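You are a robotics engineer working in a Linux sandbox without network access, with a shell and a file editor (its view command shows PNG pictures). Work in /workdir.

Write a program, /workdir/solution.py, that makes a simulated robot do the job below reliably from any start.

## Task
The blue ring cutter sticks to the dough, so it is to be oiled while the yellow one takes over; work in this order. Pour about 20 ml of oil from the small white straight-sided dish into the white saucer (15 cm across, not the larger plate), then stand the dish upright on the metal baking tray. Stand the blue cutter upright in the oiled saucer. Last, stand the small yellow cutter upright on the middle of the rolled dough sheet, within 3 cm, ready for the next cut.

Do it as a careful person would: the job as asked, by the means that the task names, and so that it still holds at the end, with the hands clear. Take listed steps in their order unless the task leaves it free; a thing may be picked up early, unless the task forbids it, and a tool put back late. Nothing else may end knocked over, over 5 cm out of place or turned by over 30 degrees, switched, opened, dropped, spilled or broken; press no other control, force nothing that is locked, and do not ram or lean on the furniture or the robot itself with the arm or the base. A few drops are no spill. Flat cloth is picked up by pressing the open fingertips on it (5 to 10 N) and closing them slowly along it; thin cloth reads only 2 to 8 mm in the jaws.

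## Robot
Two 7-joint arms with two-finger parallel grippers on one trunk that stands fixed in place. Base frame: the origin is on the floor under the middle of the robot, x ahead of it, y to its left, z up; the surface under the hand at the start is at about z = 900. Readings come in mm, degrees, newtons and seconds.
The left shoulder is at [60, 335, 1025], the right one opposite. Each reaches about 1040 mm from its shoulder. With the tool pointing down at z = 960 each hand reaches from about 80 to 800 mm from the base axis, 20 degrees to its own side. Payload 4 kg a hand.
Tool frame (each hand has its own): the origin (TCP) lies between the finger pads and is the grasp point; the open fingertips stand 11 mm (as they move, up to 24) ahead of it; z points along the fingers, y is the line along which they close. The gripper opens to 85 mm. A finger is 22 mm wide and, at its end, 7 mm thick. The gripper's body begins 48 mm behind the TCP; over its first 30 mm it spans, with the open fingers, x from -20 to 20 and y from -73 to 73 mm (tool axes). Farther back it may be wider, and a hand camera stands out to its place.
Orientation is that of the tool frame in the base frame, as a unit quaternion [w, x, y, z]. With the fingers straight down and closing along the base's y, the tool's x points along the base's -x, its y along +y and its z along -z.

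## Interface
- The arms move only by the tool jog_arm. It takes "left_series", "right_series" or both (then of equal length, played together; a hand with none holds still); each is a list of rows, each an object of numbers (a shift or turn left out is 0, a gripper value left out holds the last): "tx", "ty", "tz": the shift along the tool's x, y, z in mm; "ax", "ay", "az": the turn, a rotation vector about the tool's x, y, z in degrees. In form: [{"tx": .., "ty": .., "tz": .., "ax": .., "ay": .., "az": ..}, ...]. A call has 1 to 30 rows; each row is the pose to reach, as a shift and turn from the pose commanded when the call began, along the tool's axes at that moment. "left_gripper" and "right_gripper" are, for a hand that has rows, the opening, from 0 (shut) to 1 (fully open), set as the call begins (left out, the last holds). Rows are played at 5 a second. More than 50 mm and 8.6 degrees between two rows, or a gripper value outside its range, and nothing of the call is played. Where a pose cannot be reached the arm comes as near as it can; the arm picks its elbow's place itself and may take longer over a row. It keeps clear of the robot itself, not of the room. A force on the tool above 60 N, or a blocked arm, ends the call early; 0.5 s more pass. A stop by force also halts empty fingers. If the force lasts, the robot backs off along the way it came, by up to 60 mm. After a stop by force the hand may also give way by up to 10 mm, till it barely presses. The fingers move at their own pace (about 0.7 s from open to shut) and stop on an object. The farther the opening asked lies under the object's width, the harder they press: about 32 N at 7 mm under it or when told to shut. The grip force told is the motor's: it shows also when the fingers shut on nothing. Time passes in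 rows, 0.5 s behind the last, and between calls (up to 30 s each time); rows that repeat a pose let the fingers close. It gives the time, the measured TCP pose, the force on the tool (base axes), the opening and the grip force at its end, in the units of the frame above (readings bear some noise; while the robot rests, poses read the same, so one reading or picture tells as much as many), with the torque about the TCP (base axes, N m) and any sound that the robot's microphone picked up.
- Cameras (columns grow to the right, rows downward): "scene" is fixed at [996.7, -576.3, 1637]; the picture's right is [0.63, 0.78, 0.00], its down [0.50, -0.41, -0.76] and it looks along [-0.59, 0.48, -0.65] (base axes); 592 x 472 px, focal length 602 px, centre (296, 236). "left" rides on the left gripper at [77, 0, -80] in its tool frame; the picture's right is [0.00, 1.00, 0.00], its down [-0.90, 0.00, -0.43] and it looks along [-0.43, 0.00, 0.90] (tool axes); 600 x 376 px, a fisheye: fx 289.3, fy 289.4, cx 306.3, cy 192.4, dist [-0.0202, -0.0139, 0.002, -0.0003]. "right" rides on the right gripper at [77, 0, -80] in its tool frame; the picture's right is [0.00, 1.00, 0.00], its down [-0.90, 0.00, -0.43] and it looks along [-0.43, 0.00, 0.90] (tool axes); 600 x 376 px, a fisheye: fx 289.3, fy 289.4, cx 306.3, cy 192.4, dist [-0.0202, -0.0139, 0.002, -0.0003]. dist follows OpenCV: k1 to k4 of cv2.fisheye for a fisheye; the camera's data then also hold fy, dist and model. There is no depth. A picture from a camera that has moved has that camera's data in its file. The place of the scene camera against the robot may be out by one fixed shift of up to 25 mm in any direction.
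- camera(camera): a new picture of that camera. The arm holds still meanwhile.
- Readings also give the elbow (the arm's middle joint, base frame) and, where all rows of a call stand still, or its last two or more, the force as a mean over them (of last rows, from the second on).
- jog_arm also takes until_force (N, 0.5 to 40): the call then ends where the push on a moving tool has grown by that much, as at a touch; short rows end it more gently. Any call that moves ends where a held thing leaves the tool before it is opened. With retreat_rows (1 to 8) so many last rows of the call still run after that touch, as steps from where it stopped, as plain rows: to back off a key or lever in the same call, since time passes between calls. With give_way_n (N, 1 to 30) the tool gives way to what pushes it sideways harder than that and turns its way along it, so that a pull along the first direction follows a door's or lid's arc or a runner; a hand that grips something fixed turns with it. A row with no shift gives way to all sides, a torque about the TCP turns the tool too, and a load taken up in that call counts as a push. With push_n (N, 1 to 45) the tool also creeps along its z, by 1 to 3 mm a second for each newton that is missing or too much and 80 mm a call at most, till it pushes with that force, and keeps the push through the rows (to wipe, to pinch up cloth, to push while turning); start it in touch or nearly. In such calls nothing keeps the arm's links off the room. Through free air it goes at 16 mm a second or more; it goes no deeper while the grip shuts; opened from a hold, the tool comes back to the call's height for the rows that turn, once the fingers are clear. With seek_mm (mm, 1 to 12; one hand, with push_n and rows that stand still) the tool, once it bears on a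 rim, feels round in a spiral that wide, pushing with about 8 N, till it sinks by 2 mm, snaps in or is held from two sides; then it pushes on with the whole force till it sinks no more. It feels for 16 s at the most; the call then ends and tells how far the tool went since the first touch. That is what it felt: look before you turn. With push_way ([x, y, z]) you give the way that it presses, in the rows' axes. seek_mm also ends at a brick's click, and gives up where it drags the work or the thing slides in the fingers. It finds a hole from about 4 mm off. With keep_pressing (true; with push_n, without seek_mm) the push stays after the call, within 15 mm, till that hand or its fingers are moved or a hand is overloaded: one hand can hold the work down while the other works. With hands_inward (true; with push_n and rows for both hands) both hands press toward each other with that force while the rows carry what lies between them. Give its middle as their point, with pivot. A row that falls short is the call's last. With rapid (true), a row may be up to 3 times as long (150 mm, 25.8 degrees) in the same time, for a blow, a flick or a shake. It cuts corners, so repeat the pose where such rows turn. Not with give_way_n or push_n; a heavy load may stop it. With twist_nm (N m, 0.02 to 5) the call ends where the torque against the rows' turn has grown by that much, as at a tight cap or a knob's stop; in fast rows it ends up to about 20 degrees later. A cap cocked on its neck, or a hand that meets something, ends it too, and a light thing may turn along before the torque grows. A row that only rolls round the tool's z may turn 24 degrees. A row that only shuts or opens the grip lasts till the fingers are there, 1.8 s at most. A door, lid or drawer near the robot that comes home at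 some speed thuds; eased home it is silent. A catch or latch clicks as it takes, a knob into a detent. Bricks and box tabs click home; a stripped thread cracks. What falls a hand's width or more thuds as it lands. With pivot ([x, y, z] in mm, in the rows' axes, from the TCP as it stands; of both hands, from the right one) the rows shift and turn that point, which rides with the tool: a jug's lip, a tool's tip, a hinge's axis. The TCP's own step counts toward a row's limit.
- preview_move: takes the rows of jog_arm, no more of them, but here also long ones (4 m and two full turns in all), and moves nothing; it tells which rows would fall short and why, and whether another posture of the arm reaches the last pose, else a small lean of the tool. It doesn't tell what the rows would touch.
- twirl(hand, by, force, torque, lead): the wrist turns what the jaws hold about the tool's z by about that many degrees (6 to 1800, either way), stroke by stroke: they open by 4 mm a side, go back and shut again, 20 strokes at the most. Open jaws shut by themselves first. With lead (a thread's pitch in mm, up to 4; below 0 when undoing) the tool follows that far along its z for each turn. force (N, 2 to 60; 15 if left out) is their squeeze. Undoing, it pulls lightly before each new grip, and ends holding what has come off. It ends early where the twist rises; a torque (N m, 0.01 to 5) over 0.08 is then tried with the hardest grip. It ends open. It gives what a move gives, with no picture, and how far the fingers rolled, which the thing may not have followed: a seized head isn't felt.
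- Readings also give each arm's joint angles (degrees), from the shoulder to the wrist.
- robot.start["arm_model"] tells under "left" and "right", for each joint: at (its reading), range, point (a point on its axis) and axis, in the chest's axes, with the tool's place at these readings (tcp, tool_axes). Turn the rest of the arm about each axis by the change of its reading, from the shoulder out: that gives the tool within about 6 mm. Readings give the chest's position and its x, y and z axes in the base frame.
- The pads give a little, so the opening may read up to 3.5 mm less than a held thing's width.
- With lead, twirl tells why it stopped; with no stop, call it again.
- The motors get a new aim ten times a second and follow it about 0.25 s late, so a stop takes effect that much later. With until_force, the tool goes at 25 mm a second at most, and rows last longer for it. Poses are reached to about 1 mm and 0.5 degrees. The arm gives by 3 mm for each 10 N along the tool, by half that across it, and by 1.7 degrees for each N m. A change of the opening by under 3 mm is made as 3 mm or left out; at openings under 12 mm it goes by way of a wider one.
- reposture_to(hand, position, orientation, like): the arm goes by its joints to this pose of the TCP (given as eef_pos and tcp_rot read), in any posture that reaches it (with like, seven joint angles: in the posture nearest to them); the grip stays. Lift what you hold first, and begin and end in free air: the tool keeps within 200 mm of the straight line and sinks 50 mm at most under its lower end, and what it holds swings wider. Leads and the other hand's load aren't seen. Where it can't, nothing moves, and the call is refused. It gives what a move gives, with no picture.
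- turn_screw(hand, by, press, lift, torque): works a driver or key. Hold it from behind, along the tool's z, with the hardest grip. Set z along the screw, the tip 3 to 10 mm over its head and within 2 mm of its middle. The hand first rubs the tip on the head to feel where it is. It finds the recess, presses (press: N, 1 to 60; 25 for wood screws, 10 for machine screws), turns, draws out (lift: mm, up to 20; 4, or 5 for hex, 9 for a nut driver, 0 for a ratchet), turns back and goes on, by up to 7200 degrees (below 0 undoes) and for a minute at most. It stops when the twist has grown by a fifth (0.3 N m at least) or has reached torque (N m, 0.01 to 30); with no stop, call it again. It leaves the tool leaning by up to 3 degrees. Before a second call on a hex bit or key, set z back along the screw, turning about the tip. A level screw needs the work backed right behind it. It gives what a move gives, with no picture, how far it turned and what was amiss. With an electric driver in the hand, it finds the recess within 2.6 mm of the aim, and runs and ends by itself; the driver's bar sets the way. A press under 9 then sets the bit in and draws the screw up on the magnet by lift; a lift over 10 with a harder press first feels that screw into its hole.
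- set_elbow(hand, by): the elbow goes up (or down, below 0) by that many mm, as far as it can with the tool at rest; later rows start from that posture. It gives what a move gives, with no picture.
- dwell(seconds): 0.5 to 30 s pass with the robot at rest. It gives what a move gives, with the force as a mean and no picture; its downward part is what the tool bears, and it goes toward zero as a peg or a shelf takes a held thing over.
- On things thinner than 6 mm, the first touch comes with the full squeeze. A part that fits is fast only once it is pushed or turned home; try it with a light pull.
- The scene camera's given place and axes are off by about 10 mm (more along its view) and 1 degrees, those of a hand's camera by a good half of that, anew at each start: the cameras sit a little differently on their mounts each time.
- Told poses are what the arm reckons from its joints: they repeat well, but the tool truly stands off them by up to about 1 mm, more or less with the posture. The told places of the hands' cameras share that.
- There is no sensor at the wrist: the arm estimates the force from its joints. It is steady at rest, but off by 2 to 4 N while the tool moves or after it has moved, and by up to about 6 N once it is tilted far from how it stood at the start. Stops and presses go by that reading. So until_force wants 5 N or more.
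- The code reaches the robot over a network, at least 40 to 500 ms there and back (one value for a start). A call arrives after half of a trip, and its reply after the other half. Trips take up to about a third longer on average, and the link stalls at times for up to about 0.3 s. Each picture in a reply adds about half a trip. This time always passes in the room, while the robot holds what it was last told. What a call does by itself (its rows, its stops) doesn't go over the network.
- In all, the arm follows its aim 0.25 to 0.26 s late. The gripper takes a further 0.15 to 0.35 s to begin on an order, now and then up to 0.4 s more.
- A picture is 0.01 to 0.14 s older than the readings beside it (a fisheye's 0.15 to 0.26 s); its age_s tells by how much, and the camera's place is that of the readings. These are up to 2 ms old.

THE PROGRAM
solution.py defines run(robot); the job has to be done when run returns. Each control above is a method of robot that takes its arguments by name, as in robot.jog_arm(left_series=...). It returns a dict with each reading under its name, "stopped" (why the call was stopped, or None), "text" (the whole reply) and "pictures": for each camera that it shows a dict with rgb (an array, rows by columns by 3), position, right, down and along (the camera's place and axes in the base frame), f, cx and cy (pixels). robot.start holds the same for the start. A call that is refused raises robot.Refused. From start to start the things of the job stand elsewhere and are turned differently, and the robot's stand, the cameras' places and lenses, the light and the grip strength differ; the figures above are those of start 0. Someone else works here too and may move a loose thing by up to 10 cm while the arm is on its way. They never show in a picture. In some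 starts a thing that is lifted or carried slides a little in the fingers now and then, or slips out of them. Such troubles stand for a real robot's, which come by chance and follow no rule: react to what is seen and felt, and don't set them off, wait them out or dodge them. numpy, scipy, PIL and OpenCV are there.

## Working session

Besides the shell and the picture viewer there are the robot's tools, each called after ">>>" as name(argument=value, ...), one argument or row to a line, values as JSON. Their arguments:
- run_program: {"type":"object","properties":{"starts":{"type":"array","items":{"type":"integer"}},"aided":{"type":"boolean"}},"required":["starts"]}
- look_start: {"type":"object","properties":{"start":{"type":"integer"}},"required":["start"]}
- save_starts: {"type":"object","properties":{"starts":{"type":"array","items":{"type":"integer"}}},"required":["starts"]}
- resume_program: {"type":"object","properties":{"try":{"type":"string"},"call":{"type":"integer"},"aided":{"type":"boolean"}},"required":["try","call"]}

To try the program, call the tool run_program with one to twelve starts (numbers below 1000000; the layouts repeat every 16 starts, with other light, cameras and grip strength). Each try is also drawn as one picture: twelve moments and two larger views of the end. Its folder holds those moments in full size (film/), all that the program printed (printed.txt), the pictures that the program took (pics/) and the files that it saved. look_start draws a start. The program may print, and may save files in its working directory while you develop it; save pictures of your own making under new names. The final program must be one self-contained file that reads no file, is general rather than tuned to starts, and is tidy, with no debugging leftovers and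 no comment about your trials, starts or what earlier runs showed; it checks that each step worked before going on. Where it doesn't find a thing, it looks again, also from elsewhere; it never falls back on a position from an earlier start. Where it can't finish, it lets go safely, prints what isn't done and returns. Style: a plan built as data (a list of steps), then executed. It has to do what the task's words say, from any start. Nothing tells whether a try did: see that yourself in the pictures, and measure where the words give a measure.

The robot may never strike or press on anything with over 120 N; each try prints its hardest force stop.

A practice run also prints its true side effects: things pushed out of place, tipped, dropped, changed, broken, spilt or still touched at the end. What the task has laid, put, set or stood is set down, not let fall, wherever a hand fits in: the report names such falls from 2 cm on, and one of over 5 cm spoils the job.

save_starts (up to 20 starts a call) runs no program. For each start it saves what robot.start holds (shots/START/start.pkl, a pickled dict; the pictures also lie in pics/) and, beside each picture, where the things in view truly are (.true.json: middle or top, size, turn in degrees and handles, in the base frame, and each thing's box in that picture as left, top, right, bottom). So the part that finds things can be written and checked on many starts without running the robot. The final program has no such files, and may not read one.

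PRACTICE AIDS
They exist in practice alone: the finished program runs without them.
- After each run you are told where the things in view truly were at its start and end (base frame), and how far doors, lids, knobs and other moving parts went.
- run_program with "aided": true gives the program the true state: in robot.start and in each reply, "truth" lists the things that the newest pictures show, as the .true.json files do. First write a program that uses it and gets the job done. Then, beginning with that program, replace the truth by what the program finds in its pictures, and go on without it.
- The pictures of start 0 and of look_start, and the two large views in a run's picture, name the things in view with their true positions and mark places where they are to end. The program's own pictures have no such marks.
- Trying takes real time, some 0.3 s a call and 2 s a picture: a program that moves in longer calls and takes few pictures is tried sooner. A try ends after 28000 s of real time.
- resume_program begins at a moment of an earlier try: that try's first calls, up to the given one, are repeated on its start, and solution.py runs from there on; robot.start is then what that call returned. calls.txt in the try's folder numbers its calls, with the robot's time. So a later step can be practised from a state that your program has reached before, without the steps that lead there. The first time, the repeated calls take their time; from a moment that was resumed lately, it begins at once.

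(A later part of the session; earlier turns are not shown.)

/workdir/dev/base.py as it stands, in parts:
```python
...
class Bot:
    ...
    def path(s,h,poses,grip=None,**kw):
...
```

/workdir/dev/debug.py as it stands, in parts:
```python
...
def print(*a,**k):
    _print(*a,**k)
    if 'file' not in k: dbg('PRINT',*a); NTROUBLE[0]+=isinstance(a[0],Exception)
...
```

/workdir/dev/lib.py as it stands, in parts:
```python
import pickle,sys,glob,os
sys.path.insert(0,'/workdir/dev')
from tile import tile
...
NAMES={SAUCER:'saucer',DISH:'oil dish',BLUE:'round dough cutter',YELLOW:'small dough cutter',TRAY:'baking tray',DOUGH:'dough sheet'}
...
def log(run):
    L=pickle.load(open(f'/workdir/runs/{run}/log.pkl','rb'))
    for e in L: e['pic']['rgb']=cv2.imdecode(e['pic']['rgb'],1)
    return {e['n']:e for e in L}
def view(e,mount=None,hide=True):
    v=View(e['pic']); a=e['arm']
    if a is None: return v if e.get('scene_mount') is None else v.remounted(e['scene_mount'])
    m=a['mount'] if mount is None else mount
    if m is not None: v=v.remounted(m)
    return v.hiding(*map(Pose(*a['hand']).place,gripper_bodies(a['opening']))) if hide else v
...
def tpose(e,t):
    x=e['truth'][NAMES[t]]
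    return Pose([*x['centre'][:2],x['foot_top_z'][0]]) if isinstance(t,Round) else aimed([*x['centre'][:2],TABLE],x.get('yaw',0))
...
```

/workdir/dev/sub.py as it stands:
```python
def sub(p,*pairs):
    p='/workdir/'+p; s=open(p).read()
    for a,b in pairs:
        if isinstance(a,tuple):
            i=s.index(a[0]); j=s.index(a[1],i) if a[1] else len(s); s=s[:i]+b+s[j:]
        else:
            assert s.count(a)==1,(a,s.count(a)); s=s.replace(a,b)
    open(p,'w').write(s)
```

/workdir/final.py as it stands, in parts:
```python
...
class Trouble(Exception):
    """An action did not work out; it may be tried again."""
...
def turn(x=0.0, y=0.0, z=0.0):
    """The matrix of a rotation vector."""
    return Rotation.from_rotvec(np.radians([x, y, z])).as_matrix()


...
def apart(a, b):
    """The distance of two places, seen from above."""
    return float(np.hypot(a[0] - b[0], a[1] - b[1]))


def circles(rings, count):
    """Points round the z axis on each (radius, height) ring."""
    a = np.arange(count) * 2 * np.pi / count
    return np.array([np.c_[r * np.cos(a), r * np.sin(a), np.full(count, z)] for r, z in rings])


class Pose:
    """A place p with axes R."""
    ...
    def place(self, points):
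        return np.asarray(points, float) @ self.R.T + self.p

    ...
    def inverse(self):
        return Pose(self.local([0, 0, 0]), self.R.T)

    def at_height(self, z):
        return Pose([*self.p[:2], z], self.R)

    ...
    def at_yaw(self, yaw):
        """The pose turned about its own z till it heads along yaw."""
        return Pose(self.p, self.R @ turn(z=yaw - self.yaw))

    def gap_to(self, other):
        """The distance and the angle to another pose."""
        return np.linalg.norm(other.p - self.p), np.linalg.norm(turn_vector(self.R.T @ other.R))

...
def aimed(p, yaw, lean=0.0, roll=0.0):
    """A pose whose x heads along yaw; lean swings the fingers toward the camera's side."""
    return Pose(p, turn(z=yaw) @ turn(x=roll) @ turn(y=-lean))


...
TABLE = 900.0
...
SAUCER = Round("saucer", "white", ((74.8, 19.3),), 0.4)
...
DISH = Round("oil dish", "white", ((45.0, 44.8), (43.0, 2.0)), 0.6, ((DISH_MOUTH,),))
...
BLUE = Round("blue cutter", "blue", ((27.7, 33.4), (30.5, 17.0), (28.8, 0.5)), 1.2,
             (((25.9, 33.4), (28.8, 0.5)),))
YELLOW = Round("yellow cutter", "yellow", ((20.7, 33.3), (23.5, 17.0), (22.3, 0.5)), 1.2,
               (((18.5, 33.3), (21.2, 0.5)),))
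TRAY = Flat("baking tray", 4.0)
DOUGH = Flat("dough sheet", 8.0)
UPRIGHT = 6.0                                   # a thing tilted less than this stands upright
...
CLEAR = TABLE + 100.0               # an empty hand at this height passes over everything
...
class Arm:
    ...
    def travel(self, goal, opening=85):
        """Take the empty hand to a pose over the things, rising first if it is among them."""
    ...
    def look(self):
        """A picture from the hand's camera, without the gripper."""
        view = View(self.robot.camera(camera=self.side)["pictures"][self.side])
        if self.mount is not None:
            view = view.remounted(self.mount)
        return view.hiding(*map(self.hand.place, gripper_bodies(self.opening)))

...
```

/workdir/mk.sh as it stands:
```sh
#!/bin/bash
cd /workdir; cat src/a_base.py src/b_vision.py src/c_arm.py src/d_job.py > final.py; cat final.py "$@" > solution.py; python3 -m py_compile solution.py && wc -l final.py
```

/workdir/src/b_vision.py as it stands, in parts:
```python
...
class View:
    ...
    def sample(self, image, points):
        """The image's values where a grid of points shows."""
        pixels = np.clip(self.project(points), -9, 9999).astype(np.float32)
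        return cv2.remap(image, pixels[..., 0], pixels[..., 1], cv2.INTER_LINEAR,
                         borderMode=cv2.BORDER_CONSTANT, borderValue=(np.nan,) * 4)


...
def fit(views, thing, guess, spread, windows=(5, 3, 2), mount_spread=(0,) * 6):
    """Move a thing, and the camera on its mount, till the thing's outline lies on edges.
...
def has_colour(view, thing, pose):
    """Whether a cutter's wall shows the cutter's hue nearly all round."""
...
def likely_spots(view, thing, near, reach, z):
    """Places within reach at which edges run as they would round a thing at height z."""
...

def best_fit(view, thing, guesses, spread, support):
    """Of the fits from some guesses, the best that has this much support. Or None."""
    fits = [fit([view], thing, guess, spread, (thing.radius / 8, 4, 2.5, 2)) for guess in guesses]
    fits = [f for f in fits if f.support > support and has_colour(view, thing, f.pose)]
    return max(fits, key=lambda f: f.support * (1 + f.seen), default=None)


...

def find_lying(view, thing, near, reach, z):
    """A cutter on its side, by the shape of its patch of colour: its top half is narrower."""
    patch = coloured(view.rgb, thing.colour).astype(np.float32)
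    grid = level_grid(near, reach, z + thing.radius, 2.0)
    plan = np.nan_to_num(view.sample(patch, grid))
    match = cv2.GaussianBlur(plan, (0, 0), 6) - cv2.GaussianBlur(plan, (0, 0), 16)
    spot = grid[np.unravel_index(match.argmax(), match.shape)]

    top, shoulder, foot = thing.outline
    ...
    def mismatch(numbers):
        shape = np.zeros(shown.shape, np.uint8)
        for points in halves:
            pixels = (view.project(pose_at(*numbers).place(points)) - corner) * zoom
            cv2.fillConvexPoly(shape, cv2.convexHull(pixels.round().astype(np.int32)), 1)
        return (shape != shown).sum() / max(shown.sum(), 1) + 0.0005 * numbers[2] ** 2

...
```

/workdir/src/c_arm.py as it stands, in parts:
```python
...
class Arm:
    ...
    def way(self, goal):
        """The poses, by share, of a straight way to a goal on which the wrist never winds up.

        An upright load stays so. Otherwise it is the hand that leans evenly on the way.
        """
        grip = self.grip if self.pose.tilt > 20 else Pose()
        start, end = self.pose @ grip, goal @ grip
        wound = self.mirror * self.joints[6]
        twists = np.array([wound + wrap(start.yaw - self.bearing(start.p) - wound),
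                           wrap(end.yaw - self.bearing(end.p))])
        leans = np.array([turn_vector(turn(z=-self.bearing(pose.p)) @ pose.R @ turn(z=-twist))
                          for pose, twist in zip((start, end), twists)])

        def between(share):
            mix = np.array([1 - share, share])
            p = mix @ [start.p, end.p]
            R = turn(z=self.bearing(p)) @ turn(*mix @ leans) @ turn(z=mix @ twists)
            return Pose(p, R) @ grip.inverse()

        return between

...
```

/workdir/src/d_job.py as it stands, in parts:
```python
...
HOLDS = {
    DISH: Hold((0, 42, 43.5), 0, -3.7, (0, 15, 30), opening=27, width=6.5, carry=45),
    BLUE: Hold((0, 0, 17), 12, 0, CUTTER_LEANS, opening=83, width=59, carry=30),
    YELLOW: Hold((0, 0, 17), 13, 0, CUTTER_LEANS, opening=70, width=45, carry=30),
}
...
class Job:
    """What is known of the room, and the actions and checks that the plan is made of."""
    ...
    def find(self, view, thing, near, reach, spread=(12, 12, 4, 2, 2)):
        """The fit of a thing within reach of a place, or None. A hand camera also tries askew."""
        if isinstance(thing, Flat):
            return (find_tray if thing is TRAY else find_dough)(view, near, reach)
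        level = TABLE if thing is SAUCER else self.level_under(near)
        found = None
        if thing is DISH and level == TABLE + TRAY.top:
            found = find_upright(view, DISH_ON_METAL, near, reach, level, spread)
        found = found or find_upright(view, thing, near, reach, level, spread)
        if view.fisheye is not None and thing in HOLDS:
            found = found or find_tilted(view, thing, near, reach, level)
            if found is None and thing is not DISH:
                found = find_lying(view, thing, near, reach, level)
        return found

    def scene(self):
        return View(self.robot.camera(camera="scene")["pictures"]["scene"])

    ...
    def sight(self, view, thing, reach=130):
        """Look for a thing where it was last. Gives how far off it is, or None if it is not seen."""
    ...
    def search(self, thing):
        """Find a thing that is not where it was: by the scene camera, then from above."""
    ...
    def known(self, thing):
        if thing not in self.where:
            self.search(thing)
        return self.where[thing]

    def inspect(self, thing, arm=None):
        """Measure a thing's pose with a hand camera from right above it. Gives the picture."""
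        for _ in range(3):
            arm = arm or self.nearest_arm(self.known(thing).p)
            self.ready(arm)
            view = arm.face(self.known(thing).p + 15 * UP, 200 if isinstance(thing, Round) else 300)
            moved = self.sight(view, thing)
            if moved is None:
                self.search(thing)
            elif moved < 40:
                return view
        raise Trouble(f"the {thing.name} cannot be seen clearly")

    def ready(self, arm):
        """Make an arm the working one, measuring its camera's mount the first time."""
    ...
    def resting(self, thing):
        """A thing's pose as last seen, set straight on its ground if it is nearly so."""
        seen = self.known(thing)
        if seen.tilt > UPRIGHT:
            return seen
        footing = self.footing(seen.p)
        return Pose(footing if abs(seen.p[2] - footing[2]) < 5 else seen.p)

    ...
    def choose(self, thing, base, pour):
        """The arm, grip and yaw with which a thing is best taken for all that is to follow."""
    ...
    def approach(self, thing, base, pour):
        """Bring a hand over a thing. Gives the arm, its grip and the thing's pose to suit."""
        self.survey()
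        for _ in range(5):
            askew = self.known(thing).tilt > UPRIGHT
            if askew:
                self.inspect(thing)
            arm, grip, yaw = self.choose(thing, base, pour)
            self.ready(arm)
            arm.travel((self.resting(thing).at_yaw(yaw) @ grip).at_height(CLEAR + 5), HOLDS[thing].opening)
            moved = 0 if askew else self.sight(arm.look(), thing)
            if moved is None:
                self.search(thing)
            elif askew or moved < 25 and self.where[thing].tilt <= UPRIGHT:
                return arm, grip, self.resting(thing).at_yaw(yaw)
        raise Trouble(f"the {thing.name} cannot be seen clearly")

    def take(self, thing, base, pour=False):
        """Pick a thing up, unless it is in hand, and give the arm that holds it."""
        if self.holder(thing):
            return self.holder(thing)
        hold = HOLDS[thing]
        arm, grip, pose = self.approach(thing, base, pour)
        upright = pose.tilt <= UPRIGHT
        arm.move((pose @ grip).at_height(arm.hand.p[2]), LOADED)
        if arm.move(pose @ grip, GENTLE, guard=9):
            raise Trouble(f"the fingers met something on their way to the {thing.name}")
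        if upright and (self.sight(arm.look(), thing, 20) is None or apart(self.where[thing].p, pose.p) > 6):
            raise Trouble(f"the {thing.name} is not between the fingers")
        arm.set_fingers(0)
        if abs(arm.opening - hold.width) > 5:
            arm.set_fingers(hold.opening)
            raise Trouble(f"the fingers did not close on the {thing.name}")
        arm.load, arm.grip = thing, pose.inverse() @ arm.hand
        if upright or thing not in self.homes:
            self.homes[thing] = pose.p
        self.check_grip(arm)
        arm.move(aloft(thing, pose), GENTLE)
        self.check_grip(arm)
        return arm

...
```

```bash
cd /workdir; cat > /tmp/e.py <<'EOF'
import sys; sys.path.insert(0,'dev')
from sub import sub
sub('src/b_vision.py',
(('def best_fit(','def find_lying'),'''def ranked_fits(view, thing, guesses, spread):
    """The fits from some guesses that have the thing's colour, the best first."""
    fits = [fit([view], thing, guess, spread, (thing.radius / 8, 4, 2.5, 2)) for guess in guesses]
    return sorted((f for f in fits if has_colour(view, thing, f.pose)),
                  key=lambda f: -f.support * (1 + f.seen))


def find_upright(view, thing, near, reach, z, spread):
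    """A thing that stands at height z within reach of a place, or None."""
    fits = ranked_fits(view, thing, map(Pose, likely_spots(view, thing, near, reach, z)), spread)
    return next((f for f in fits if f.support > (0.6 if thing.colour == "white" else 0.75)), None)


def find_tilted(view, thing, near, reach, z):
    """A thing that rests with one side on something higher than z, or None."""
    random = np.random.default_rng(0)
    middle = Pose(thing.middle)

    def shaken(pose):
        shake = Pose(random.normal(0, 4, 3), turn(*random.normal(0, 6, 2)))
        return pose @ middle @ shake @ middle.inverse()

    guesses = [aimed(spot + thing.middle, yaw, 16) @ middle.inverse()
               for spot in likely_spots(view, thing, near, reach, z + 10) for yaw in range(0, 360, 60)]
    for _ in range(3):
        fits = ranked_fits(view, thing, guesses, (12, 12, 6, 10, 10))[:3]
        guesses = [f.pose for f in fits] + [shaken(f.pose) for f in fits * 14]
    return next((f for f in fits if f.support > 0.8 and f.pose.tilt < 40), None)


'''))
sub('src/d_job.py',
(('        if view.fisheye is not None and thing in HOLDS:','    def scene(self'),'''        support = found.support if found else 0
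        if view.fisheye is not None and thing in HOLDS and support < 0.88:
            askew = (thing is not DISH and find_lying(view, thing, near, reach, level)
                     or find_tilted(view, thing, near, reach, level))
            if askew and askew.support > support + 0.05:
                return askew
        return found

'''),
(('            askew = self.known(thing).tilt > UPRIGHT\n','        raise Trouble(f"the {thing.name} cannot be seen clearly")\n\n    def take'),'''            fallen = thing is not DISH and self.known(thing).tilt > UPRIGHT
            if fallen:
                self.inspect(thing)
            arm, grip, yaw = self.choose(thing, base, pour)
            planned = self.resting(thing).at_yaw(yaw)
            self.ready(arm)
            arm.travel((planned @ grip).at_height(CLEAR + 5), HOLDS[thing].opening)
            if not fallen and self.sight(arm.look(), thing) is None:
                self.search(thing)
                continue
            pose = self.resting(thing).at_yaw(yaw)
            distance, angle = planned.gap_to(pose)
            if distance < 25 and angle < UPRIGHT:
                return arm, grip, pose
'''),
("        upright = pose.tilt <= UPRIGHT\n",""),
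('''        if upright and (self.sight(arm.look(), thing, 20) is None or apart(self.where[thing].p, pose.p) > 6):
            raise Trouble(f"the {thing.name} is not between the fingers")
''','''        if pose.tilt < 45:
            moved = self.sight(arm.look(), thing, 20)
            if moved is None or moved > 6:
                raise Trouble(f"the {thing.name} is not between the fingers")
'''),
("        if upright or thing not in self.homes:","        if pose.tilt <= UPRIGHT or thing not in self.homes:"),
)
EOF
python3 /tmp/e.py && ./mk.sh dev/debug.py dev/exp_lay.py
cat > dev/t_find.py <<'EOF'
# regression: every round thing that lies in a hand picture, searched from a guess 20 mm off; and searched where it is not
import sys,time; sys.path.insert(0,'/workdir/dev')
from lib import *
job=Job.__new__(Job); res={}; neg=0
for run in sys.argv[1:]:
    L=log(run)
    for n,e in L.items():
        if not e['arm'] or e['arm']['mount'] is None: continue
        st=e['stack']
        if 'check_grip' in st: continue
        job.where={t:tpose(e,t) for t in (SAUCER,TRAY,DOUGH) if NAMES[t] in e['truth']}
        v=view(e)
        for t in (SAUCER,DISH,BLUE,YELLOW):
            if NAMES[t] not in e['truth']: continue
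            x=e['truth'][NAMES[t]]; c=np.array(x['centre'],float); p=Pose(c-t.middle)
            rim=v.sample(v.rgb,p.place(circles([(t.radius,t.height)],36)))
            if apart(v.pose.p,c)>420 and 'face' in st and t is not SAUCER:
                f=job.find(v,t,np.r_[v.pose.p[:2],TABLE],300); neg+=1
                if f and apart(f.pose.p,c)>40: print(run,n,t.name,'FALSE',np.round(f.pose.p),round(f.support,2),round(f.seen,2),round(f.pose.tilt),flush=True)
            if np.isfinite(rim[...,0]).mean()<0.7 or apart(v.pose.p,p.p)>200: continue
            f=job.find(v,t,p.p+[14,14,0],130)
            d=None if f is None else f.pose.place(t.middle)-c
            res.setdefault(t.name,[]).append(99 if f is None else np.hypot(*d[:2]))
            if f is None or np.hypot(*d[:2])>6 or abs(f.pose.tilt-x['tilt'])>4.5: print(run,n,t.name,st[-2:],x['tilt'],'NONE' if f is None else (np.round(d,1).tolist(),round(float(f.support),2),round(f.pose.tilt,1)),flush=True)
for k,a in res.items(): print(k,len(a),'missed',sum(x==99 for x in a),'median',np.round(np.median(a),1),'p90',np.round(np.percentile(a,90),1))
print('negatives',neg)
EOF
(python3 dev/t_find.py $(cd runs; ls -d 015_*) > /tmp/f1.txt 2>&1 &) ; time python3 dev/t_find.py $(cd runs; ls -d 016_* | grep -v start21) 018_start39 018_start43 > /tmp/f2.txt 2>&1; cat /tmp/f1.txt /tmp/f2.txt
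```

```text
1417 final.py
015_start0 24 blue cutter FALSE [ 129. -127.  936.] 1.0 1.0 96
015_start0 24 yellow cutter FALSE [129. -94. 929.] 1.0 1.0 96
015_start2 24 blue cutter FALSE [-161.  -31.  936.] 1.0 1.0 96
015_start2 24 yellow cutter FALSE [ -2. -62. 929.] 1.0 1.0 96
015_start3 22 blue cutter FALSE [ 92. -76. 936.] 1.0 1.0 96
015_start3 22 yellow cutter FALSE [ 97. -80. 929.] 1.0 1.0 96
015_start4 24 blue cutter FALSE [-37.  74. 936.] 1.0 1.0 96
015_start5 24 blue cutter FALSE [-18.  21. 936.] 1.0 1.0 96
015_start6 24 yellow cutter FALSE [ 55.  32. 929.] 1.0 1.0 96
015_start6 25 blue cutter FALSE [ 38.  48. 936.] 1.0 1.0 96
015_start6 25 yellow cutter FALSE [181. -90. 929.] 1.0 1.0 96
015_start6 48 oil dish FALSE [509. -96. 908.] 0.61 0.75 2
015_start6 60 oil dish FALSE [510. -96. 909.] 0.62 0.74 2
015_start6 75 oil dish FALSE [510. -96. 909.] 0.6 0.75 1
015_start6 81 oil dish FALSE [510. -96. 909.] 0.61 0.74 2
015_start6 87 oil dish FALSE [509. -96. 908.] 0.61 0.74 2
015_start9 26 blue cutter FALSE [191. -50. 936.] 1.0 1.0 96
015_start9 26 yellow cutter FALSE [ 99. 119. 929.] 1.0 1.0 96
oil dish 33 missed 0 median 1.2 p90 2.0
blue cutter 31 missed 0 median 1.2 p90 2.7
saucer 15 missed 0 median 0.8 p90 2.0
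yellow cutter 60 missed 0 median 1.2 p90 2.2
negatives 75
016_start13 28 blue cutter FALSE [ 245. -231.  936.] 1.0 1.0 96
016_start14 28 blue cutter FALSE [ 76. -43. 936.] 1.0 1.0 96
016_start15 28 blue cutter FALSE [ 207. -186.  936.] 1.0 1.0 96
016_start17 25 blue cutter FALSE [ 231. -132.  936.] 1.0 1.0 96
016_start22 28 blue cutter FALSE [ 164. -117.  936.] 1.0 1.0 96
016_start22 28 yellow cutter FALSE [ 36.  60. 929.] 1.0 1.0 96
016_start22 29 blue cutter FALSE [ 210. -138.  936.] 1.0 1.0 96
016_start22 29 yellow cutter FALSE [199. -82. 929.] 1.0 1.0 96
016_start23 28 blue cutter FALSE [-10.   6. 936.] 1.0 1.0 96
016_start23 28 yellow cutter FALSE [ -38. -113.  929.] 1.0 1.0 96
016_start24 25 yellow cutter FALSE [ 13. -23. 929.] 1.0 1.0 96
016_start25 28 blue cutter FALSE [ 89. 128. 936.] 1.0 1.0 96
016_start25 28 yellow cutter FALSE [111. 123. 929.] 1.0 1.0 96
016_start26 37 blue cutter FALSE [-10.  36. 936.] 1.0 1.0 96
016_start26 48 blue cutter FALSE [ 402. -572.  940.] 1.0 1.0 96
016_start26 58 blue cutter FALSE [ 481. -522.  940.] 1.0 1.0 96
018_start39 17 oil dish ['take', 'approach'] 15 ([1.3, 0.1, 0.3], 0.89, 10.0)
018_start39 25 oil dish ['search', 'face'] 15 ([0.3, 6.1, -5.6], 0.88, 5.3)
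018_start39 32 oil dish ['take', 'approach'] 11 ([-2.5, 5.3, 1.0], 0.87, 6.0)
018_start39 33 oil dish ['inspect', 'face'] 11 ([-0.6, 4.0, -1.9], 0.83, 3.5)
018_start39 41 yellow cutter FALSE [  99. -116.  929.] 1.0 1.0 96
018_start43 29 oil dish ['inspect', 'face'] 16 ([0.9, -3.3, -11.6], 0.77, 3.0)
018_start43 39 blue cutter FALSE [763. 277. 936.] 1.0 1.0 96
oil dish 63 missed 0 median 1.9 p90 3.3
blue cutter 46 missed 0 median 1.9 p90 3.0
saucer 21 missed 0 median 1.7 p90 2.8
yellow cutter 46 missed 0 median 2.1 p90 3.1
negatives 70
real	3m11.850s
user	3m10.224s
sys	0m0.332s
```

```bash
cd /workdir; python3 - <<'EOF'
import sys; sys.path.insert(0,'dev')
from sub import sub
sub('src/b_vision.py',("(shape != shown).sum() / max(shown.sum(), 1) +","(1 + (shape != shown).sum()) / (1 + shown.sum()) +"))
EOF
for t in "oil dish" "saucer" "blue cutter" "yellow cutter"; do echo "$t:" $(cat runs/015_*/debug.txt runs/016_start{12,13,14,15,17,22,23,24,25,26,34}/debug.txt | grep "find $t hand \[" | sed 's/.*sup \([0-9.]*\).*/\1/' | sort -n | head -14); done; ./mk.sh dev/debug.py dev/exp_lay.py
```

```text
oil dish: 0.84 0.86 0.87 0.89 0.90 0.91 0.92 0.92 0.94 0.94 0.94 0.94 0.94 0.94
saucer: 0.93 0.93 0.96 0.96 0.96 0.96 0.96 0.98 0.98 0.98 0.98 0.98 0.98 1.00
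blue cutter: 0.90 0.90 0.90 0.91 0.92 0.93 0.94 0.94 0.95 0.95 0.96 0.96 0.97 0.97
yellow cutter: 0.92 0.92 0.99 1.00 1.00 1.00 1.00 1.00 1.00 1.00 1.00 1.00 1.00 1.00
1417 final.py
```

```bash
cd /workdir; python3 - <<'EOF'
import sys; sys.path.insert(0,'dev')
from sub import sub
sub('src/b_vision.py',('''    return next((f for f in fits if f.support > (0.6 if thing.colour == "white" else 0.75)), None)''','''    needed = 0.6 if thing.colour == "white" and view.fisheye is None else 0.75
    return next((f for f in fits if f.support > needed), None)'''))
sub('src/c_arm.py',("self.grip if self.pose.tilt > 20 else Pose()","self.grip if max(self.pose.tilt, goal.tilt) > 20 else Pose()"))
EOF
./mk.sh dev/debug.py dev/exp_lay.py; python3 dev/t_scene.py | cut -c1-220 | tail -8
```

```text
1418 final.py
28 sauc 1.00 [ 21 -11  35] | oil  0.99 [ 16 -10  35] | blue 1.00 [ 11 -10  18] | yell 0.92 [  3 -23  10] | tray 0.77 [-15 -25] 3 | dough 0.67 [-2 -9] 2.8s
29 sauc 1.00 [10  1 15] | oil  1.00 [10 -1 12] | blue 1.00 [ 9  0 14] | yell 0.97 [13  3 16] | tray 0.63 [ 6 -6] 0 | dough 1.00 [  7 -14] 2.9s
30 sauc 1.00 [ 6  9 31] | oil  1.00 [ 7  8 34] | blue 1.00 [ 5  9 29] | yell 0.99 [ 7 11 30] | tray 0.73 [0 0] 0 | dough 0.71 [-20   3] 2.8s
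31 sauc 1.00 [ 11  -4 -22] | oil  1.00 [ 11  -5 -23] | blue 1.00 [ 10  -3 -21] | yell 1.00 [ 19  -5 -12] | tray 0.59 [ 25 -30] 0 | dough 0.66 [-10  34] 2.9s
32 sauc 1.00 [14 13 26] | oil  1.00 [13  8 23] | blue 0.99 [ 11 -14   5] | yell 1.00 [15 10 22] | tray 0.70 [  0 -10] 0 | dough 1.00 [  5 -22] 2.9s
33 sauc 1.00 [ 9 -3 13] | oil  0.95 [11 -4 15] | blue 1.00 [ 9 -7 17] | yell 1.00 [ 8 -2 11] | tray 0.57 [ 0 15] 0 | dough 0.95 [15  9] 2.9s
34 sauc 0.84 [16 -5 58] | oil  0.99 [16 -9 52] | blue 0.97 [  8 -28  42] | yell 1.00 [  1 -40  46] | tray 0.69 [ -6 -35] -1 | dough 0.83 [ -1 -88] 2.9s
35 sauc 1.00 [-4 -8 -2] | oil  0.99 [-6 -7  1] | blue 0.94 [ -9 -15  -8] | yell 1.00 [-2  0  1] | tray 0.79 [ -5 -10] 0 | dough 1.00 [-4  1] 3.0s
```

>>> run_program(
  starts=[44,45,46,47,48,49,50,51,52,54],
  aided=true,
)

```text
start 44: the program ran to its end; ended at 291 s after 108 calls; force stops 0; side effects: oil dish broken; spilled 35 ml or g; something was spilt; picture: runs/019_start44/film.png
truly, at the start (base frame, mm): oil dish middle [540.0, 56.0, 923.0], turned 165.0 degrees; saucer middle [434.0, -100.0, 910.0], turned -98.0 degrees; baking tray middle [505.0, 320.0, 909.0], turned -90.0 degrees; round dough cutter middle [752.0, -82.0, 925.0], turned -83.0 degrees; small dough cutter middle [613.0, -125.0, 917.0], turned 86.0 degrees; dough sheet middle [839.0, -116.0, 904.0]
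truly, at the end (base frame, mm): oil dish middle [7913.0, -2100.0, -60018.0], turned 63.0 degrees; saucer middle [434.0, -100.0, 910.0], turned -98.0 degrees; baking tray middle [505.0, 320.0, 909.0], turned -90.0 degrees; round dough cutter middle [752.0, -82.0, 925.0], turned -83.0 degrees; small dough cutter middle [613.0, -125.0, 917.0], turned 86.0 degrees; dough sheet middle [839.0, -116.0, 904.0]; large dough cutter middle [710.0, -700.0, 917.0], turned -40.0 degrees
truly, parts that move: top left chest drawer slides from 0 (shut) to 475 (open) mm: 0 at the start, 0 to 0 on the way, 0 at the end
the oil dish is nowhere to be seen
the oil dish is nowhere to be seen
the oil dish is nowhere to be seen
the oil dish is nowhere to be seen
the oil dish is nowhere to be seen
not done: stand the dish on the baking tray
not done: x
not done: stand the blue cutter in the saucer
not done: x
not done: stand the yellow cutter on the middle of the dough
not done: see that all stands in its place

start 45: the program ran to its end; ended at 402 s after 155 calls; force stops 0; side effects: cutter tipped; cutter is still touched; picture: runs/019_start45/film.png
truly, at the start (base frame, mm): oil dish middle [406.0, -94.0, 923.0], turned -167.0 degrees; saucer middle [571.0, -238.0, 910.0], turned -88.0 degrees; baking tray middle [489.0, 266.0, 909.0], turned 93.0 degrees; round dough cutter middle [752.0, -182.0, 925.0], turned -83.0 degrees; small dough cutter middle [405.0, -277.0, 917.0], turned -103.0 degrees; dough sheet middle [839.0, -216.0, 904.0]; dough scrap middle [702.0, -295.0, 904.0]; dough round middle [724.0, -254.0, 906.0]; dough round middle [734.0, -314.0, 905.0]
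truly, at the end (base frame, mm): oil dish middle [483.0, 269.0, 927.0], turned 127.0 degrees; saucer middle [571.0, -238.0, 910.0], turned -88.0 degrees; baking tray middle [489.0, 266.0, 909.0], turned 93.0 degrees; round dough cutter middle [684.0, -220.0, 975.0], turned 36.0 degrees; small dough cutter middle [405.0, -277.0, 917.0], turned -103.0 degrees; dough sheet middle [839.0, -216.0, 904.0]; dough round middle [723.0, -254.0, 905.0]; dough scrap middle [702.0, -295.0, 904.0]; dough round middle [734.0, -314.0, 905.0]; silicone baking mat middle [900.0, -200.0, 900.0], its own corners [[649.0, 150.0, 900.0], [648.0, -550.0, 900.0], [1151.0, -550.0, 900.0], [1152.0, 150.0, 900.0]], 99% lying open; artificial mandarin plant middle [1019.0, -468.0, 1019.0], turned -40.0 degrees
the oil dish cannot be seen clearly
the oil dish is not between the fingers
the oil dish stands 5 mm from the baking tray's middle, tilted by 0 degrees
the right arm fell short of a pose
the right arm fell short of a pose
the saucer is out of the right arm's reach
the right arm fell short of a pose
the saucer is out of the right arm's reach
ABORTED (practice limit)

start 46: the program ran to its end; ended at 408 s after 186 calls; force stops 0; side effects: none; picture: runs/019_start46/film.png
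truly, at the start (base frame, mm): oil dish middle [432.0, -46.0, 923.0], turned 74.0 degrees; saucer middle [527.0, -247.0, 910.0], turned 90.0 degrees; baking tray middle [505.0, 220.0, 909.0], turned -90.0 degrees; round dough cutter middle [752.0, -182.0, 925.0], turned -83.0 degrees; small dough cutter middle [422.0, -505.0, 917.0], turned -114.0 degrees; dough sheet middle [839.0, -216.0, 904.0]; dough scrap middle [702.0, -295.0, 904.0]; dough round middle [724.0, -254.0, 906.0]
truly, at the end (base frame, mm): oil dish middle [461.0, 174.0, 927.0], turned 106.0 degrees; saucer middle [527.0, -247.0, 910.0], turned 90.0 degrees; baking tray middle [505.0, 220.0, 909.0], turned -90.0 degrees; round dough cutter middle [527.0, -249.0, 923.0], turned 127.0 degrees; small dough cutter middle [843.0, -211.0, 925.0], turned 172.0 degrees; dough sheet middle [839.0, -216.0, 904.0]
truly, parts that move: right table cupboard door turns from 0 (shut) to 108 (open) degrees: 0 at the start, 0 to 0 on the way, 0 at the end
the oil dish stands 50 mm from the baking tray's middle, tilted by 2 degrees
the blue cutter stands 2 mm from the saucer's middle, tilted by 1 degrees
the yellow cutter stands 3 mm from the dough sheet's middle, tilted by 3 degrees

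start 47: the program ran to its end; ended at 600 s after 238 calls; force stops 0; side effects: cutter small tipped; picture: runs/019_start47/film.png
truly, at the start (base frame, mm): oil dish middle [448.0, -47.0, 923.0], turned -173.0 degrees; saucer middle [491.0, -185.0, 910.0], turned 91.0 degrees; baking tray middle [455.0, 220.0, 909.0], turned -90.0 degrees; round dough cutter middle [702.0, -182.0, 925.0], turned -83.0 degrees; small dough cutter middle [378.0, -462.0, 917.0], turned 175.0 degrees; dough sheet middle [789.0, -216.0, 904.0]; dough scrap middle [652.0, -295.0, 904.0]; dough round middle [674.0, -254.0, 906.0]; dough round middle [684.0, -314.0, 905.0]
truly, at the end (base frame, mm): oil dish middle [455.0, 215.0, 927.0], turned -125.0 degrees; saucer middle [491.0, -185.0, 910.0], turned 91.0 degrees; baking tray middle [455.0, 220.0, 909.0], turned -90.0 degrees; round dough cutter middle [492.0, -184.0, 923.0], turned -6.0 degrees; small dough cutter middle [788.0, -216.0, 925.0], turned 17.0 degrees; dough sheet middle [790.0, -217.0, 904.0]; large dough cutter middle [660.0, -800.0, 917.0], turned -40.0 degrees
truly, parts that move: left table cupboard door turns from 0 (shut) to 108 (open) degrees: 0 at the start, 0 to 0 on the way, 0 at the end
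the oil dish cannot be seen clearly
the oil dish cannot be seen clearly
the oil dish stands 6 mm from the baking tray's middle, tilted by 1 degrees
the blue cutter stands 2 mm from the saucer's middle, tilted by 0 degrees
the yellow cutter stands 4 mm from the dough sheet's middle, tilted by 3 degrees

start 48: the program ran to its end; ended at 366 s after 165 calls; force stops 0; side effects: none; picture: runs/019_start48/film.png
truly, at the start (base frame, mm): oil dish middle [386.0, 60.0, 923.0], turned -172.0 degrees; saucer middle [459.0, -92.0, 910.0], turned 2.0 degrees; baking tray middle [455.0, 320.0, 909.0], turned -90.0 degrees; round dough cutter middle [702.0, -82.0, 925.0], turned -83.0 degrees; small dough cutter middle [382.0, -464.0, 917.0], turned -57.0 degrees; dough sheet middle [789.0, -116.0, 904.0]; dough scrap middle [652.0, -195.0, 904.0]; dough round middle [674.0, -154.0, 906.0]
truly, at the end (base frame, mm): oil dish middle [437.0, 320.0, 927.0], turned -93.0 degrees; saucer middle [459.0, -92.0, 910.0], turned 2.0 degrees; baking tray middle [455.0, 320.0, 909.0], turned -90.0 degrees; round dough cutter middle [458.0, -93.0, 923.0], turned -156.0 degrees; small dough cutter middle [793.0, -112.0, 925.0], turned -155.0 degrees; dough sheet middle [789.0, -116.0, 904.0]; large dough cutter middle [660.0, -700.0, 917.0], turned -40.0 degrees
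truly, parts that move: top left chest drawer slides from 0 (shut) to 475 (open) mm: 0 at the start, 0 to 0 on the way, 0 at the end
the oil dish stands 15 mm from the baking tray's middle, tilted by 1 degrees
the blue cutter stands 1 mm from the saucer's middle, tilted by 1 degrees
no arm can take the yellow cutter where it has to go
the yellow cutter stands 2 mm from the dough sheet's middle, tilted by 0 degrees

start 49: the program ran to its end; ended at 389 s after 182 calls; force stops 0; side effects: cutter small tipped; cutter small is still touched; picture: runs/019_start49/film.png
truly, at the start (base frame, mm): oil dish middle [451.0, 51.0, 923.0], turned -109.0 degrees; saucer middle [527.0, -96.0, 910.0], turned -91.0 degrees; baking tray middle [505.0, 320.0, 909.0], turned -90.0 degrees; round dough cutter middle [752.0, -82.0, 925.0], turned -83.0 degrees; small dough cutter middle [588.0, -433.0, 917.0], turned -120.0 degrees; dough sheet middle [839.0, -116.0, 904.0]; dough scrap middle [702.0, -195.0, 904.0]; dough round middle [724.0, -154.0, 906.0]; dough round middle [734.0, -214.0, 905.0]
truly, at the end (base frame, mm): oil dish middle [497.0, 316.0, 927.0], turned -33.0 degrees; saucer middle [527.0, -96.0, 910.0], turned -91.0 degrees; baking tray middle [505.0, 320.0, 909.0], turned -90.0 degrees; round dough cutter middle [526.0, -94.0, 923.0], turned 136.0 degrees; small dough cutter middle [718.0, -177.0, 963.0], turned 21.0 degrees; dough sheet middle [839.0, -116.0, 904.0]; dough round middle [723.0, -153.0, 906.0]; dough scrap middle [702.0, -195.0, 904.0]; dough round middle [734.0, -214.0, 905.0]; silicone baking mat middle [900.0, -100.0, 900.0], its own corners [[649.0, 250.0, 900.0], [648.0, -450.0, 900.0], [1151.0, -450.0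, 900.0], [1152.0, 250.0, 900.0]], 99% lying open; artificial mandarin plant middle [1019.0, -368.0, 1019.0], turned -40.0 degrees; large dough cutter middle [710.0, -700.0, 917.0], turned -40.0 degrees
truly, parts that move: left table cupboard door turns from 0 (shut) to 108 (open) degrees: 0 at the start, 0 to 0 on the way, 0 at the end; top left chest drawer slides from 0 (shut) to 475 (open) mm: 0 at the start, 0 to 0 on the way, 0 at the end; second left chest drawer slides from 0 (shut) to 475 (open) mm: 0 at the start, 0 to 0 on the way, 0 at the end
the oil dish stands 9 mm from the baking tray's middle, tilted by 2 degrees
the blue cutter stands 2 mm from the saucer's middle, tilted by 1 degrees
the dough sheet is out of the left arm's reach
the left arm fell short of a pose
the dough sheet is out of the left arm's reach
the left arm fell short of a pose
the dough sheet is out of the left arm's reach
the left arm fell short of a pose
the dough sheet is out of the left arm's reach
ABORTED (practice limit)

start 50: the program ran to its end; ended at 443 s after 164 calls; force stops 0; side effects: none; picture: runs/019_start50/film.png
truly, at the start (base frame, mm): oil dish middle [290.0, 58.0, 923.0], turned -171.0 degrees; saucer middle [360.0, -148.0, 910.0], turned 177.0 degrees; baking tray middle [316.0, 360.0, 909.0], turned -89.0 degrees; round dough cutter middle [602.0, -82.0, 925.0], turned -83.0 degrees; small dough cutter middle [308.0, -438.0, 917.0], turned -128.0 degrees; dough sheet middle [689.0, -116.0, 904.0]; dough round middle [574.0, -154.0, 906.0]; dough scrap middle [552.0, -195.0, 904.0]; dough round middle [584.0, -214.0, 905.0]; silicone baking mat middle [750.0, -100.0, 900.0], its own corners [[499.0, 250.0, 900.0],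 [498.0, -450.0, 900.0], [1001.0, -450.0, 900.0], [1002.0, 250.0, 900.0]], 99% lying open; rolling pin middle [730.0, 340.0, 928.0], turned 2.0 degrees
truly, at the end (base frame, mm): oil dish middle [351.0, 264.0, 927.0], turned -127.0 degrees; saucer middle [360.0, -148.0, 910.0], turned 177.0 degrees; baking tray middle [316.0, 360.0, 909.0], turned -89.0 degrees; round dough cutter middle [360.0, -149.0, 923.0], turned -33.0 degrees; small dough cutter middle [690.0, -111.0, 925.0], turned -23.0 degrees; dough sheet middle [689.0, -115.0, 904.0]; large dough cutter middle [560.0, -700.0, 917.0], turned -40.0 degrees
the oil dish stands 103 mm from the baking tray's middle, tilted by 2 degrees
the blue cutter stands 1 mm from the saucer's middle, tilted by 1 degrees
the yellow cutter stands 2 mm from the dough sheet's middle, tilted by 2 degrees

start 51: the program ran to its end; ended at 279 s after 122 calls; force stops 0; side effects: cutter tipped; cutter is still touched; picture: runs/019_start51/film.png
truly, at the start (base frame, mm): oil dish middle [589.0, -107.0, 923.0], turned 160.0 degrees; saucer middle [434.0, -464.0, 910.0], turned 126.0 degrees; baking tray middle [505.0, 170.0, 909.0], turned -90.0 degrees; round dough cutter middle [752.0, -232.0, 925.0], turned -83.0 degrees; small dough cutter middle [585.0, -491.0, 917.0], turned 105.0 degrees; dough sheet middle [839.0, -266.0, 904.0]; dough scrap middle [702.0, -345.0, 904.0]
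truly, at the end (base frame, mm): oil dish middle [499.0, 171.0, 927.0], turned -176.0 degrees; saucer middle [434.0, -464.0, 910.0], turned 126.0 degrees; baking tray middle [505.0, 170.0, 909.0], turned -90.0 degrees; round dough cutter middle [751.0, -238.0, 971.0], turned -151.0 degrees; small dough cutter middle [585.0, -491.0, 917.0], turned 105.0 degrees; dough sheet middle [839.0, -265.0, 904.0]; dough round middle [717.0, -300.0, 906.0]; dough scrap middle [702.0, -345.0, 904.0]; dough round middle [734.0, -364.0, 905.0]; silicone baking mat middle [900.0, -250.0, 900.0], its own corners [[649.0, 100.0, 900.0], [649.0, -600.0, 900.0], [1152.0, -600.0, 900.0], [1152.0, 100.0, 900.0]], 99% lying open; artificial mandarin plant middle [1019.0, -517.0, 1019.0], turned -40.0 degrees
truly, parts that move: top left chest drawer slides from 0 (shut) to 475 (open) mm: 0 at the start, 0 to 0 on the way, 0 at the end; second left chest drawer slides from 0 (shut) to 475 (open) mm: 0 at the start, 0 to 0 on the way, 0 at the end
the oil dish stands 4 mm from the baking tray's middle, tilted by 1 degrees
the saucer is out of the right arm's reach
the right arm fell short of a pose
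the saucer is out of the right arm's reach
the right arm fell short of a pose
the saucer is out of the right arm's reach
the right arm fell short of a pose
the saucer is out of the right arm's reach
ABORTED (practice limit)

start 52: the program ran to its end; ended at 482 s after 206 calls; force stops 0; side effects: cutter tipped; picture: runs/019_start52/film.png
truly, at the start (base frame, mm): oil dish middle [473.0, 51.0, 923.0], turned -97.0 degrees; saucer middle [365.0, -129.0, 910.0], turned -13.0 degrees; baking tray middle [376.0, 351.0, 909.0], turned 97.0 degrees; round dough cutter middle [652.0, -82.0, 925.0], turned -83.0 degrees; small dough cutter middle [473.0, -395.0, 917.0], turned 26.0 degrees; dough sheet middle [739.0, -116.0, 904.0]; dough scrap middle [602.0, -195.0, 904.0]; dough round middle [634.0, -214.0, 905.0]; dough round middle [624.0, -154.0, 906.0]
truly, at the end (base frame, mm): oil dish middle [374.0, 350.0, 927.0], turned -57.0 degrees; saucer middle [367.0, -129.0, 910.0], turned -13.0 degrees; baking tray middle [376.0, 351.0, 909.0], turned 97.0 degrees; round dough cutter middle [367.0, -129.0, 923.0], turned 91.0 degrees; small dough cutter middle [473.0, -395.0, 917.0], turned 26.0 degrees; dough sheet middle [739.0, -116.0, 904.0]; large dough cutter middle [610.0, -700.0, 917.0], turned -40.0 degrees
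the oil dish stands 4 mm from the baking tray's middle, tilted by 0 degrees
the blue cutter stands 1 mm from the saucer's middle, tilted by 6 degrees
the blue cutter stands 1 mm from the saucer's middle, tilted by 7 degrees
the blue cutter is not between the fingers
the blue cutter stands 2 mm from the saucer's middle, tilted by 7 degrees
the blue cutter stands 2 mm from the saucer's middle, tilted by 7 degrees
not done: stand the blue cutter in the saucer
not done: x
not done: stand the yellow cutter on the middle of the dough
not done: see that all stands in its place

start 54: the program ran to its end; ended at 427 s after 178 calls; force stops 0; side effects: saucer was pushed out of place; dough sheet was pushed out of place; cutter small is still touched; picture: runs/019_start54/film.png
truly, at the start (base frame, mm): oil dish middle [518.0, 61.0, 923.0], turned -83.0 degrees; saucer middle [481.0, -93.0, 910.0], turned -89.0 degrees; baking tray middle [455.0, 320.0, 909.0], turned -90.0 degrees; round dough cutter middle [702.0, -82.0, 925.0], turned -83.0 degrees; small dough cutter middle [331.0, -379.0, 917.0], turned 13.0 degrees; dough sheet middle [789.0, -116.0, 904.0]; dough scrap middle [652.0, -195.0, 904.0]; dough round middle [674.0, -154.0, 906.0]; dough round middle [684.0, -214.0, 905.0]
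truly, at the end (base frame, mm): oil dish middle [462.0, 311.0, 927.0], turned -35.0 degrees; saucer middle [431.0, -80.0, 910.0], turned -146.0 degrees; baking tray middle [455.0, 320.0, 909.0], turned -90.0 degrees; small dough cutter middle [432.0, -320.0, 947.0], turned 19.0 degrees; dough sheet middle [657.0, -187.0, 904.0]; dough scrap middle [573.0, -306.0, 904.0]; dough round middle [573.0, -264.0, 906.0]; dough round middle [606.0, -309.0, 905.0]; silicone baking mat middle [728.0, -152.0, 900.0], its own corners [[458.0, 96.0, 900.0], [609.0, -557.0, 900.0], [1078.0, -376.0, 900.0], [852.0, 226.0, 900.0]], 93% lying open; large dough cutter middle [660.0, -700.0, 917.0], turned -40.0 degrees
truly, parts that move: top left chest drawer slides from 0 (shut) to 475 (open) mm: 0 at the start, 0 to 0 on the way, 0 at the end; right table cupboard door turns from 0 (shut) to 108 (open) degrees: 0 at the start, 0 to 0 on the way, 0 at the end
the oil dish stands 12 mm from the baking tray's middle, tilted by 1 degrees
no arm can take the blue cutter where it has to go
the blue cutter stands 3 mm from the saucer's middle, tilted by 1 degrees
the yellow cutter did not come down on its base
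the left arm stopped in row 6 (left hand): the arm was blocked (upper arm on something outside); the commanded pose is now the measured one
the left arm fell short of a pose
the left arm stopped in row 12 (left hand): the arm was blocked (upper arm on something outside); the commanded pose is now the measured one
the dough sheet is out of the left arm's reach
ABORTED (practice limit)
```

```bash
cd /workdir; f() { echo == $1; sed -n "/$2/,\$p" runs/019_start$1/debug.txt | grep -v 'inhand.*sup \(1.00\|0.9\)' | grep -v 'scene NONE' | sed 's/the force on the tool changed.*\[\[/[[/' | cut -c1-150 | head -$3; }; f 44 'EXP prop' 14; f 47 'EXP lay yellow' 40; f 52 'EXP lay blue' 32
```

```text
== 44
  84.6 p16 EXP prop dish [ 327. -200.  900.] [213.  90.   0.]
  94.5 p16 carried to [ 327. -200.  918.] yaw-b 0 ease 34 q [ 50.  43. -18.  55.   8.  83.  -1.]
 100.4 p18 inhand oil dish sup 0.88 seen 0.58 d [ 0.2 -0.4 -0.6] [-0.2 -0.2] err [ 0.4 -2.1  0.7] tilt 0.4/1
 109.2 p19 fingers 27 -> 27.3 z 956.8 q [ 49.  44. -18.  59.   8.  78.  -0.]
 111.4 p19 EXP propped
 111.4 p20 choose oil dish left lean -0 yaw-b -20
 115.9 p21 find oil dish hand NONE
 129.8 p23 find oil dish hand NONE
 134.9 p24 find oil dish hand NONE
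 140.3 p25 find oil dish hand NONE
 146.6 p26 find oil dish hand NONE
 154.9 p27 find oil dish hand NONE
 154.9 p27 PRINT the oil dish is nowhere to be seen
 167.2 p30 find oil dish hand NONE
== 47
 461.3 p72 EXP lay yellow cutter [ 682. -286.  900.] heading 30
 461.3 p73 choose yellow cutter right lean 60 yaw-b -90
 466.5 p74 find yellow cutter hand [ 376. -463.  902.] sup 1.00 seen 0.93 err [-1.9 -1.7  2. ] tilt 1.0/0
 473.4 p75 find yellow cutter hand [ 376. -464.  901.] sup 1.00 seen 0.90 err [-1.6 -2.7  1.3] tilt 0.6/0
 476.2 p75 fingers 0 -> 46.3 z 923.8 q [  28.   41.   17.  109.   38.   75. -148.]
 485.1 p77 carried to [ 380. -447.  925.] yaw-b -80 ease 30 q [-40.  23.  15. 105. -34.  80. -34.]
 493.4 p79    stop: stopped in row 12 (right hand): [[-0.3, -2.8, -0.1]]
 496.2 p80 fingers 70 -> 70.1 z 932.1 q [-40.  26.  14. 109. -36.  74. -29.]
 503.2 p82 find yellow cutter hand [ 368. -448.  928.] sup 0.93 seen 1.00 err [-0.1 -2.8  3.4] tilt 96.0/98
 503.2 p82 choose yellow cutter right lean 100 yaw-b -80
 514.6 p82 fingers 0 -> 46.3 z 938.5 q [-12.  12.  10. 115.   3.  55. -79.]
 527.2 p84 carried to [ 667. -294.  925.] yaw-b 20 ease 47 q [ -4.  42. -20.  62.  18.  72.  17.]
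 534.4 p86    stop: stopped in row 6 (right hand): [[-2.4, 1.2, 2.9]]
 538.1 p87 fingers 70 -> 70.3 z 945.6 q [ -3.  43. -19.  64.  18.  68.  15.]
 540.5 p87 EXP laid
 542.9 p88 find dough sheet hand [ 792. -218.  900.] sup 0.86 seen 1.00 err [ 0.8 -1.2]
 542.9 p89 choose yellow cutter right lean 20 yaw-b 0
 546.8 p90 find yellow cutter hand [ 687. -283.  927.] sup 0.93 seen 1.00 err [-0.7 -3.8 -5.3] tilt 96.0/90
 549.7 p91 find yellow cutter hand [ 689. -281.  927.] sup 0.89 seen 1.00 err [ 0.9 -2.  -5.5] tilt 96.0/90
 549.7 p91 choose yellow cutter right lean -32 yaw-b 20
 562.5 p91 fingers 0 -> 46.1 z 931.2 q [-55.  59. -63. 120.   4. -22.  54.]
 575.4 p93 carried to [ 792. -218.  908.] yaw-b 150 ease 32 q [  4.  54. -29.  46.  39.  69. 131.]
 587.0 p97 fingers 70 -> 70.1 z 945.0 q [  4.  58. -29.  40.  37.  73. 134.]
 594.8 p98 find dough sheet hand [ 792. -218.  900.] sup 0.90 seen 1.00 err [ 2.  -1.3]
 594.8 p98 find yellow cutter hand [ 788. -218.  907.] sup 1.00 seen 0.98 err [ 0.5 -1.6 -1.5] tilt 2.8/180
 594.8 p98 PRINT the yellow cutter stands 4 mm from the dough sheet's middle, tilted by 3 degrees
 599.4 p99 real 1933 s
== 52
 164.3 p31 EXP lay blue cutter [600. -80. 908.] heading 151
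 164.3 p32 choose blue cutter left lean 60 yaw-b -30
 170.4 p33 find blue cutter hand [651. -80. 908.] sup 1.00 seen 0.96 err [-0.1  2.   0.4] tilt 1.4/0
 176.8 p34 find blue cutter hand [653. -80. 908.] sup 1.00 seen 0.95 err [1.5 2.4 0.2] tilt 1.3/0
 179.7 p34 fingers 0 -> 60.5 z 930.9 q [  0.  49. -30.  94. -95.  21. 139.]
 191.3 p36 carried to [615. -88. 940.] yaw-b -140 ease 24 q [ -9.  48. -58.  91.  25.  21. 157.]
 202.7 p39 fingers 83 -> 82.8 z 945.0 q [ -8.  52. -58.  87.  26.  25. 159.]
 205.1 p39 EXP laid
 205.1 p40 choose blue cutter right lean -0 yaw-b 0
 217.0 p41 find blue cutter hand [601. -69. 933.] sup 0.89 seen 1.00 err [ 0.9  1.  -1.8] tilt 96.0/110
 220.1 p42 find blue cutter hand [577. -74. 942.] sup 0.83 seen 1.00 err [ 2.  -0.3  7.3] tilt 96.0/110
 220.1 p42 choose blue cutter right lean 70 yaw-b -40
 232.6 p42 fingers 0 -> 61.6 z 950.0 q [ 16.  47.  16.  62. -41.  86. -25.]
 232.6 p43 inhand blue cutter sup 0.89 seen 0.79 d [11.9 -3.4  5.5] [ -6.5 -18.8] err [ 4.5 -3.8  0.3] tilt 76.1/110
 237.5 p44 inhand blue cutter sup 0.81 seen 0.79 d [-1.2  0.1  0.1] [-1.2  3.2] err [ 4.7 -3.1 -0.9] tilt 98.4/90
 248.1 p44 carried to [ 364. -126.  906.] yaw-b 80 ease 28 q [-18.  36. -20. 107. -37.  73. 130.]
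 248.1 p45 inhand blue cutter sup 0.89 seen 0.80 d [ 0.   0.  -1.9] [-2.8 -0.8] err [ 0.6 -0.6  2.8] tilt 3.3/171
 248.1 p45 find saucer hand [ 366. -129.  900.] sup 1.00 seen 0.51 err [ 0.6 -0.2 -0.5] tilt 0.3/0
 251.4 p45 carried to [ 366. -129.  906.] yaw-b 80 ease 29 q [-17.  35. -18. 106. -37.  74. 126.]
 251.4 p46 find saucer hand [ 366. -130.  900.] sup 0.96 seen 0.52 err [ 0.5 -0.8 -0.3] tilt 0.8/0
 262.0 p48    stop: stopped in row 7 (right hand): [[-1.4, -5.6, 0.0]]
 262.0 p49 inhand blue cutter sup 0.86 seen 0.78 d [-2.2  0.2  0.1] [1.  6.8] err [ 0.4 -0.   2.9] tilt 6.7/177
 265.6 p49 fingers 83 -> 82.8 z 933.5 q [-17.  38. -19. 107. -36.  72. 128.]
 270.6 p50 find saucer hand [ 369. -131.  900.] sup 1.00 seen 1.00 err [ 1.7 -1.7 -0.2] tilt 1.5/0
 270.6 p50 find blue cutter hand [ 369. -132.  909.] sup 1.00 seen 0.97 err [ 0.9 -1.3  3.3] tilt 6.1/180
 270.6 p50 PRINT the blue cutter stands 1 mm from the saucer's middle, tilted by 6 degrees
 273.8 p52 find blue cutter hand [ 369. -132.  908.] sup 1.00 seen 0.98 err [ 1.1 -1.4  2.4] tilt 5.6/180
 273.8 p52 choose blue cutter left lean -0 yaw-b 0
 289.7 p53 find blue cutter hand [ 367. -127.  907.] sup 0.85 seen 0.79 err [-1.   2.5  1.1] tilt 3.0/180
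 298.0 p53 fingers 0 -> 60.5 z 935.7 q [ 35.  45. -43.  71.  30.  75. -20.]
 298.0 p54 inhand blue cutter sup 0.83 seen 0.67 d [-5.2  0.2  0.5] [ 1.5 -4.8] err [-1.8  2.6  0.9] tilt 5.0/180
 301.8 p55 inhand blue cutter sup 0.85 seen 0.65 d [1.  0.5 0.6] [ 0.1 -1.7] err [-0.8  1.9  2. ] tilt 2.0/175
```

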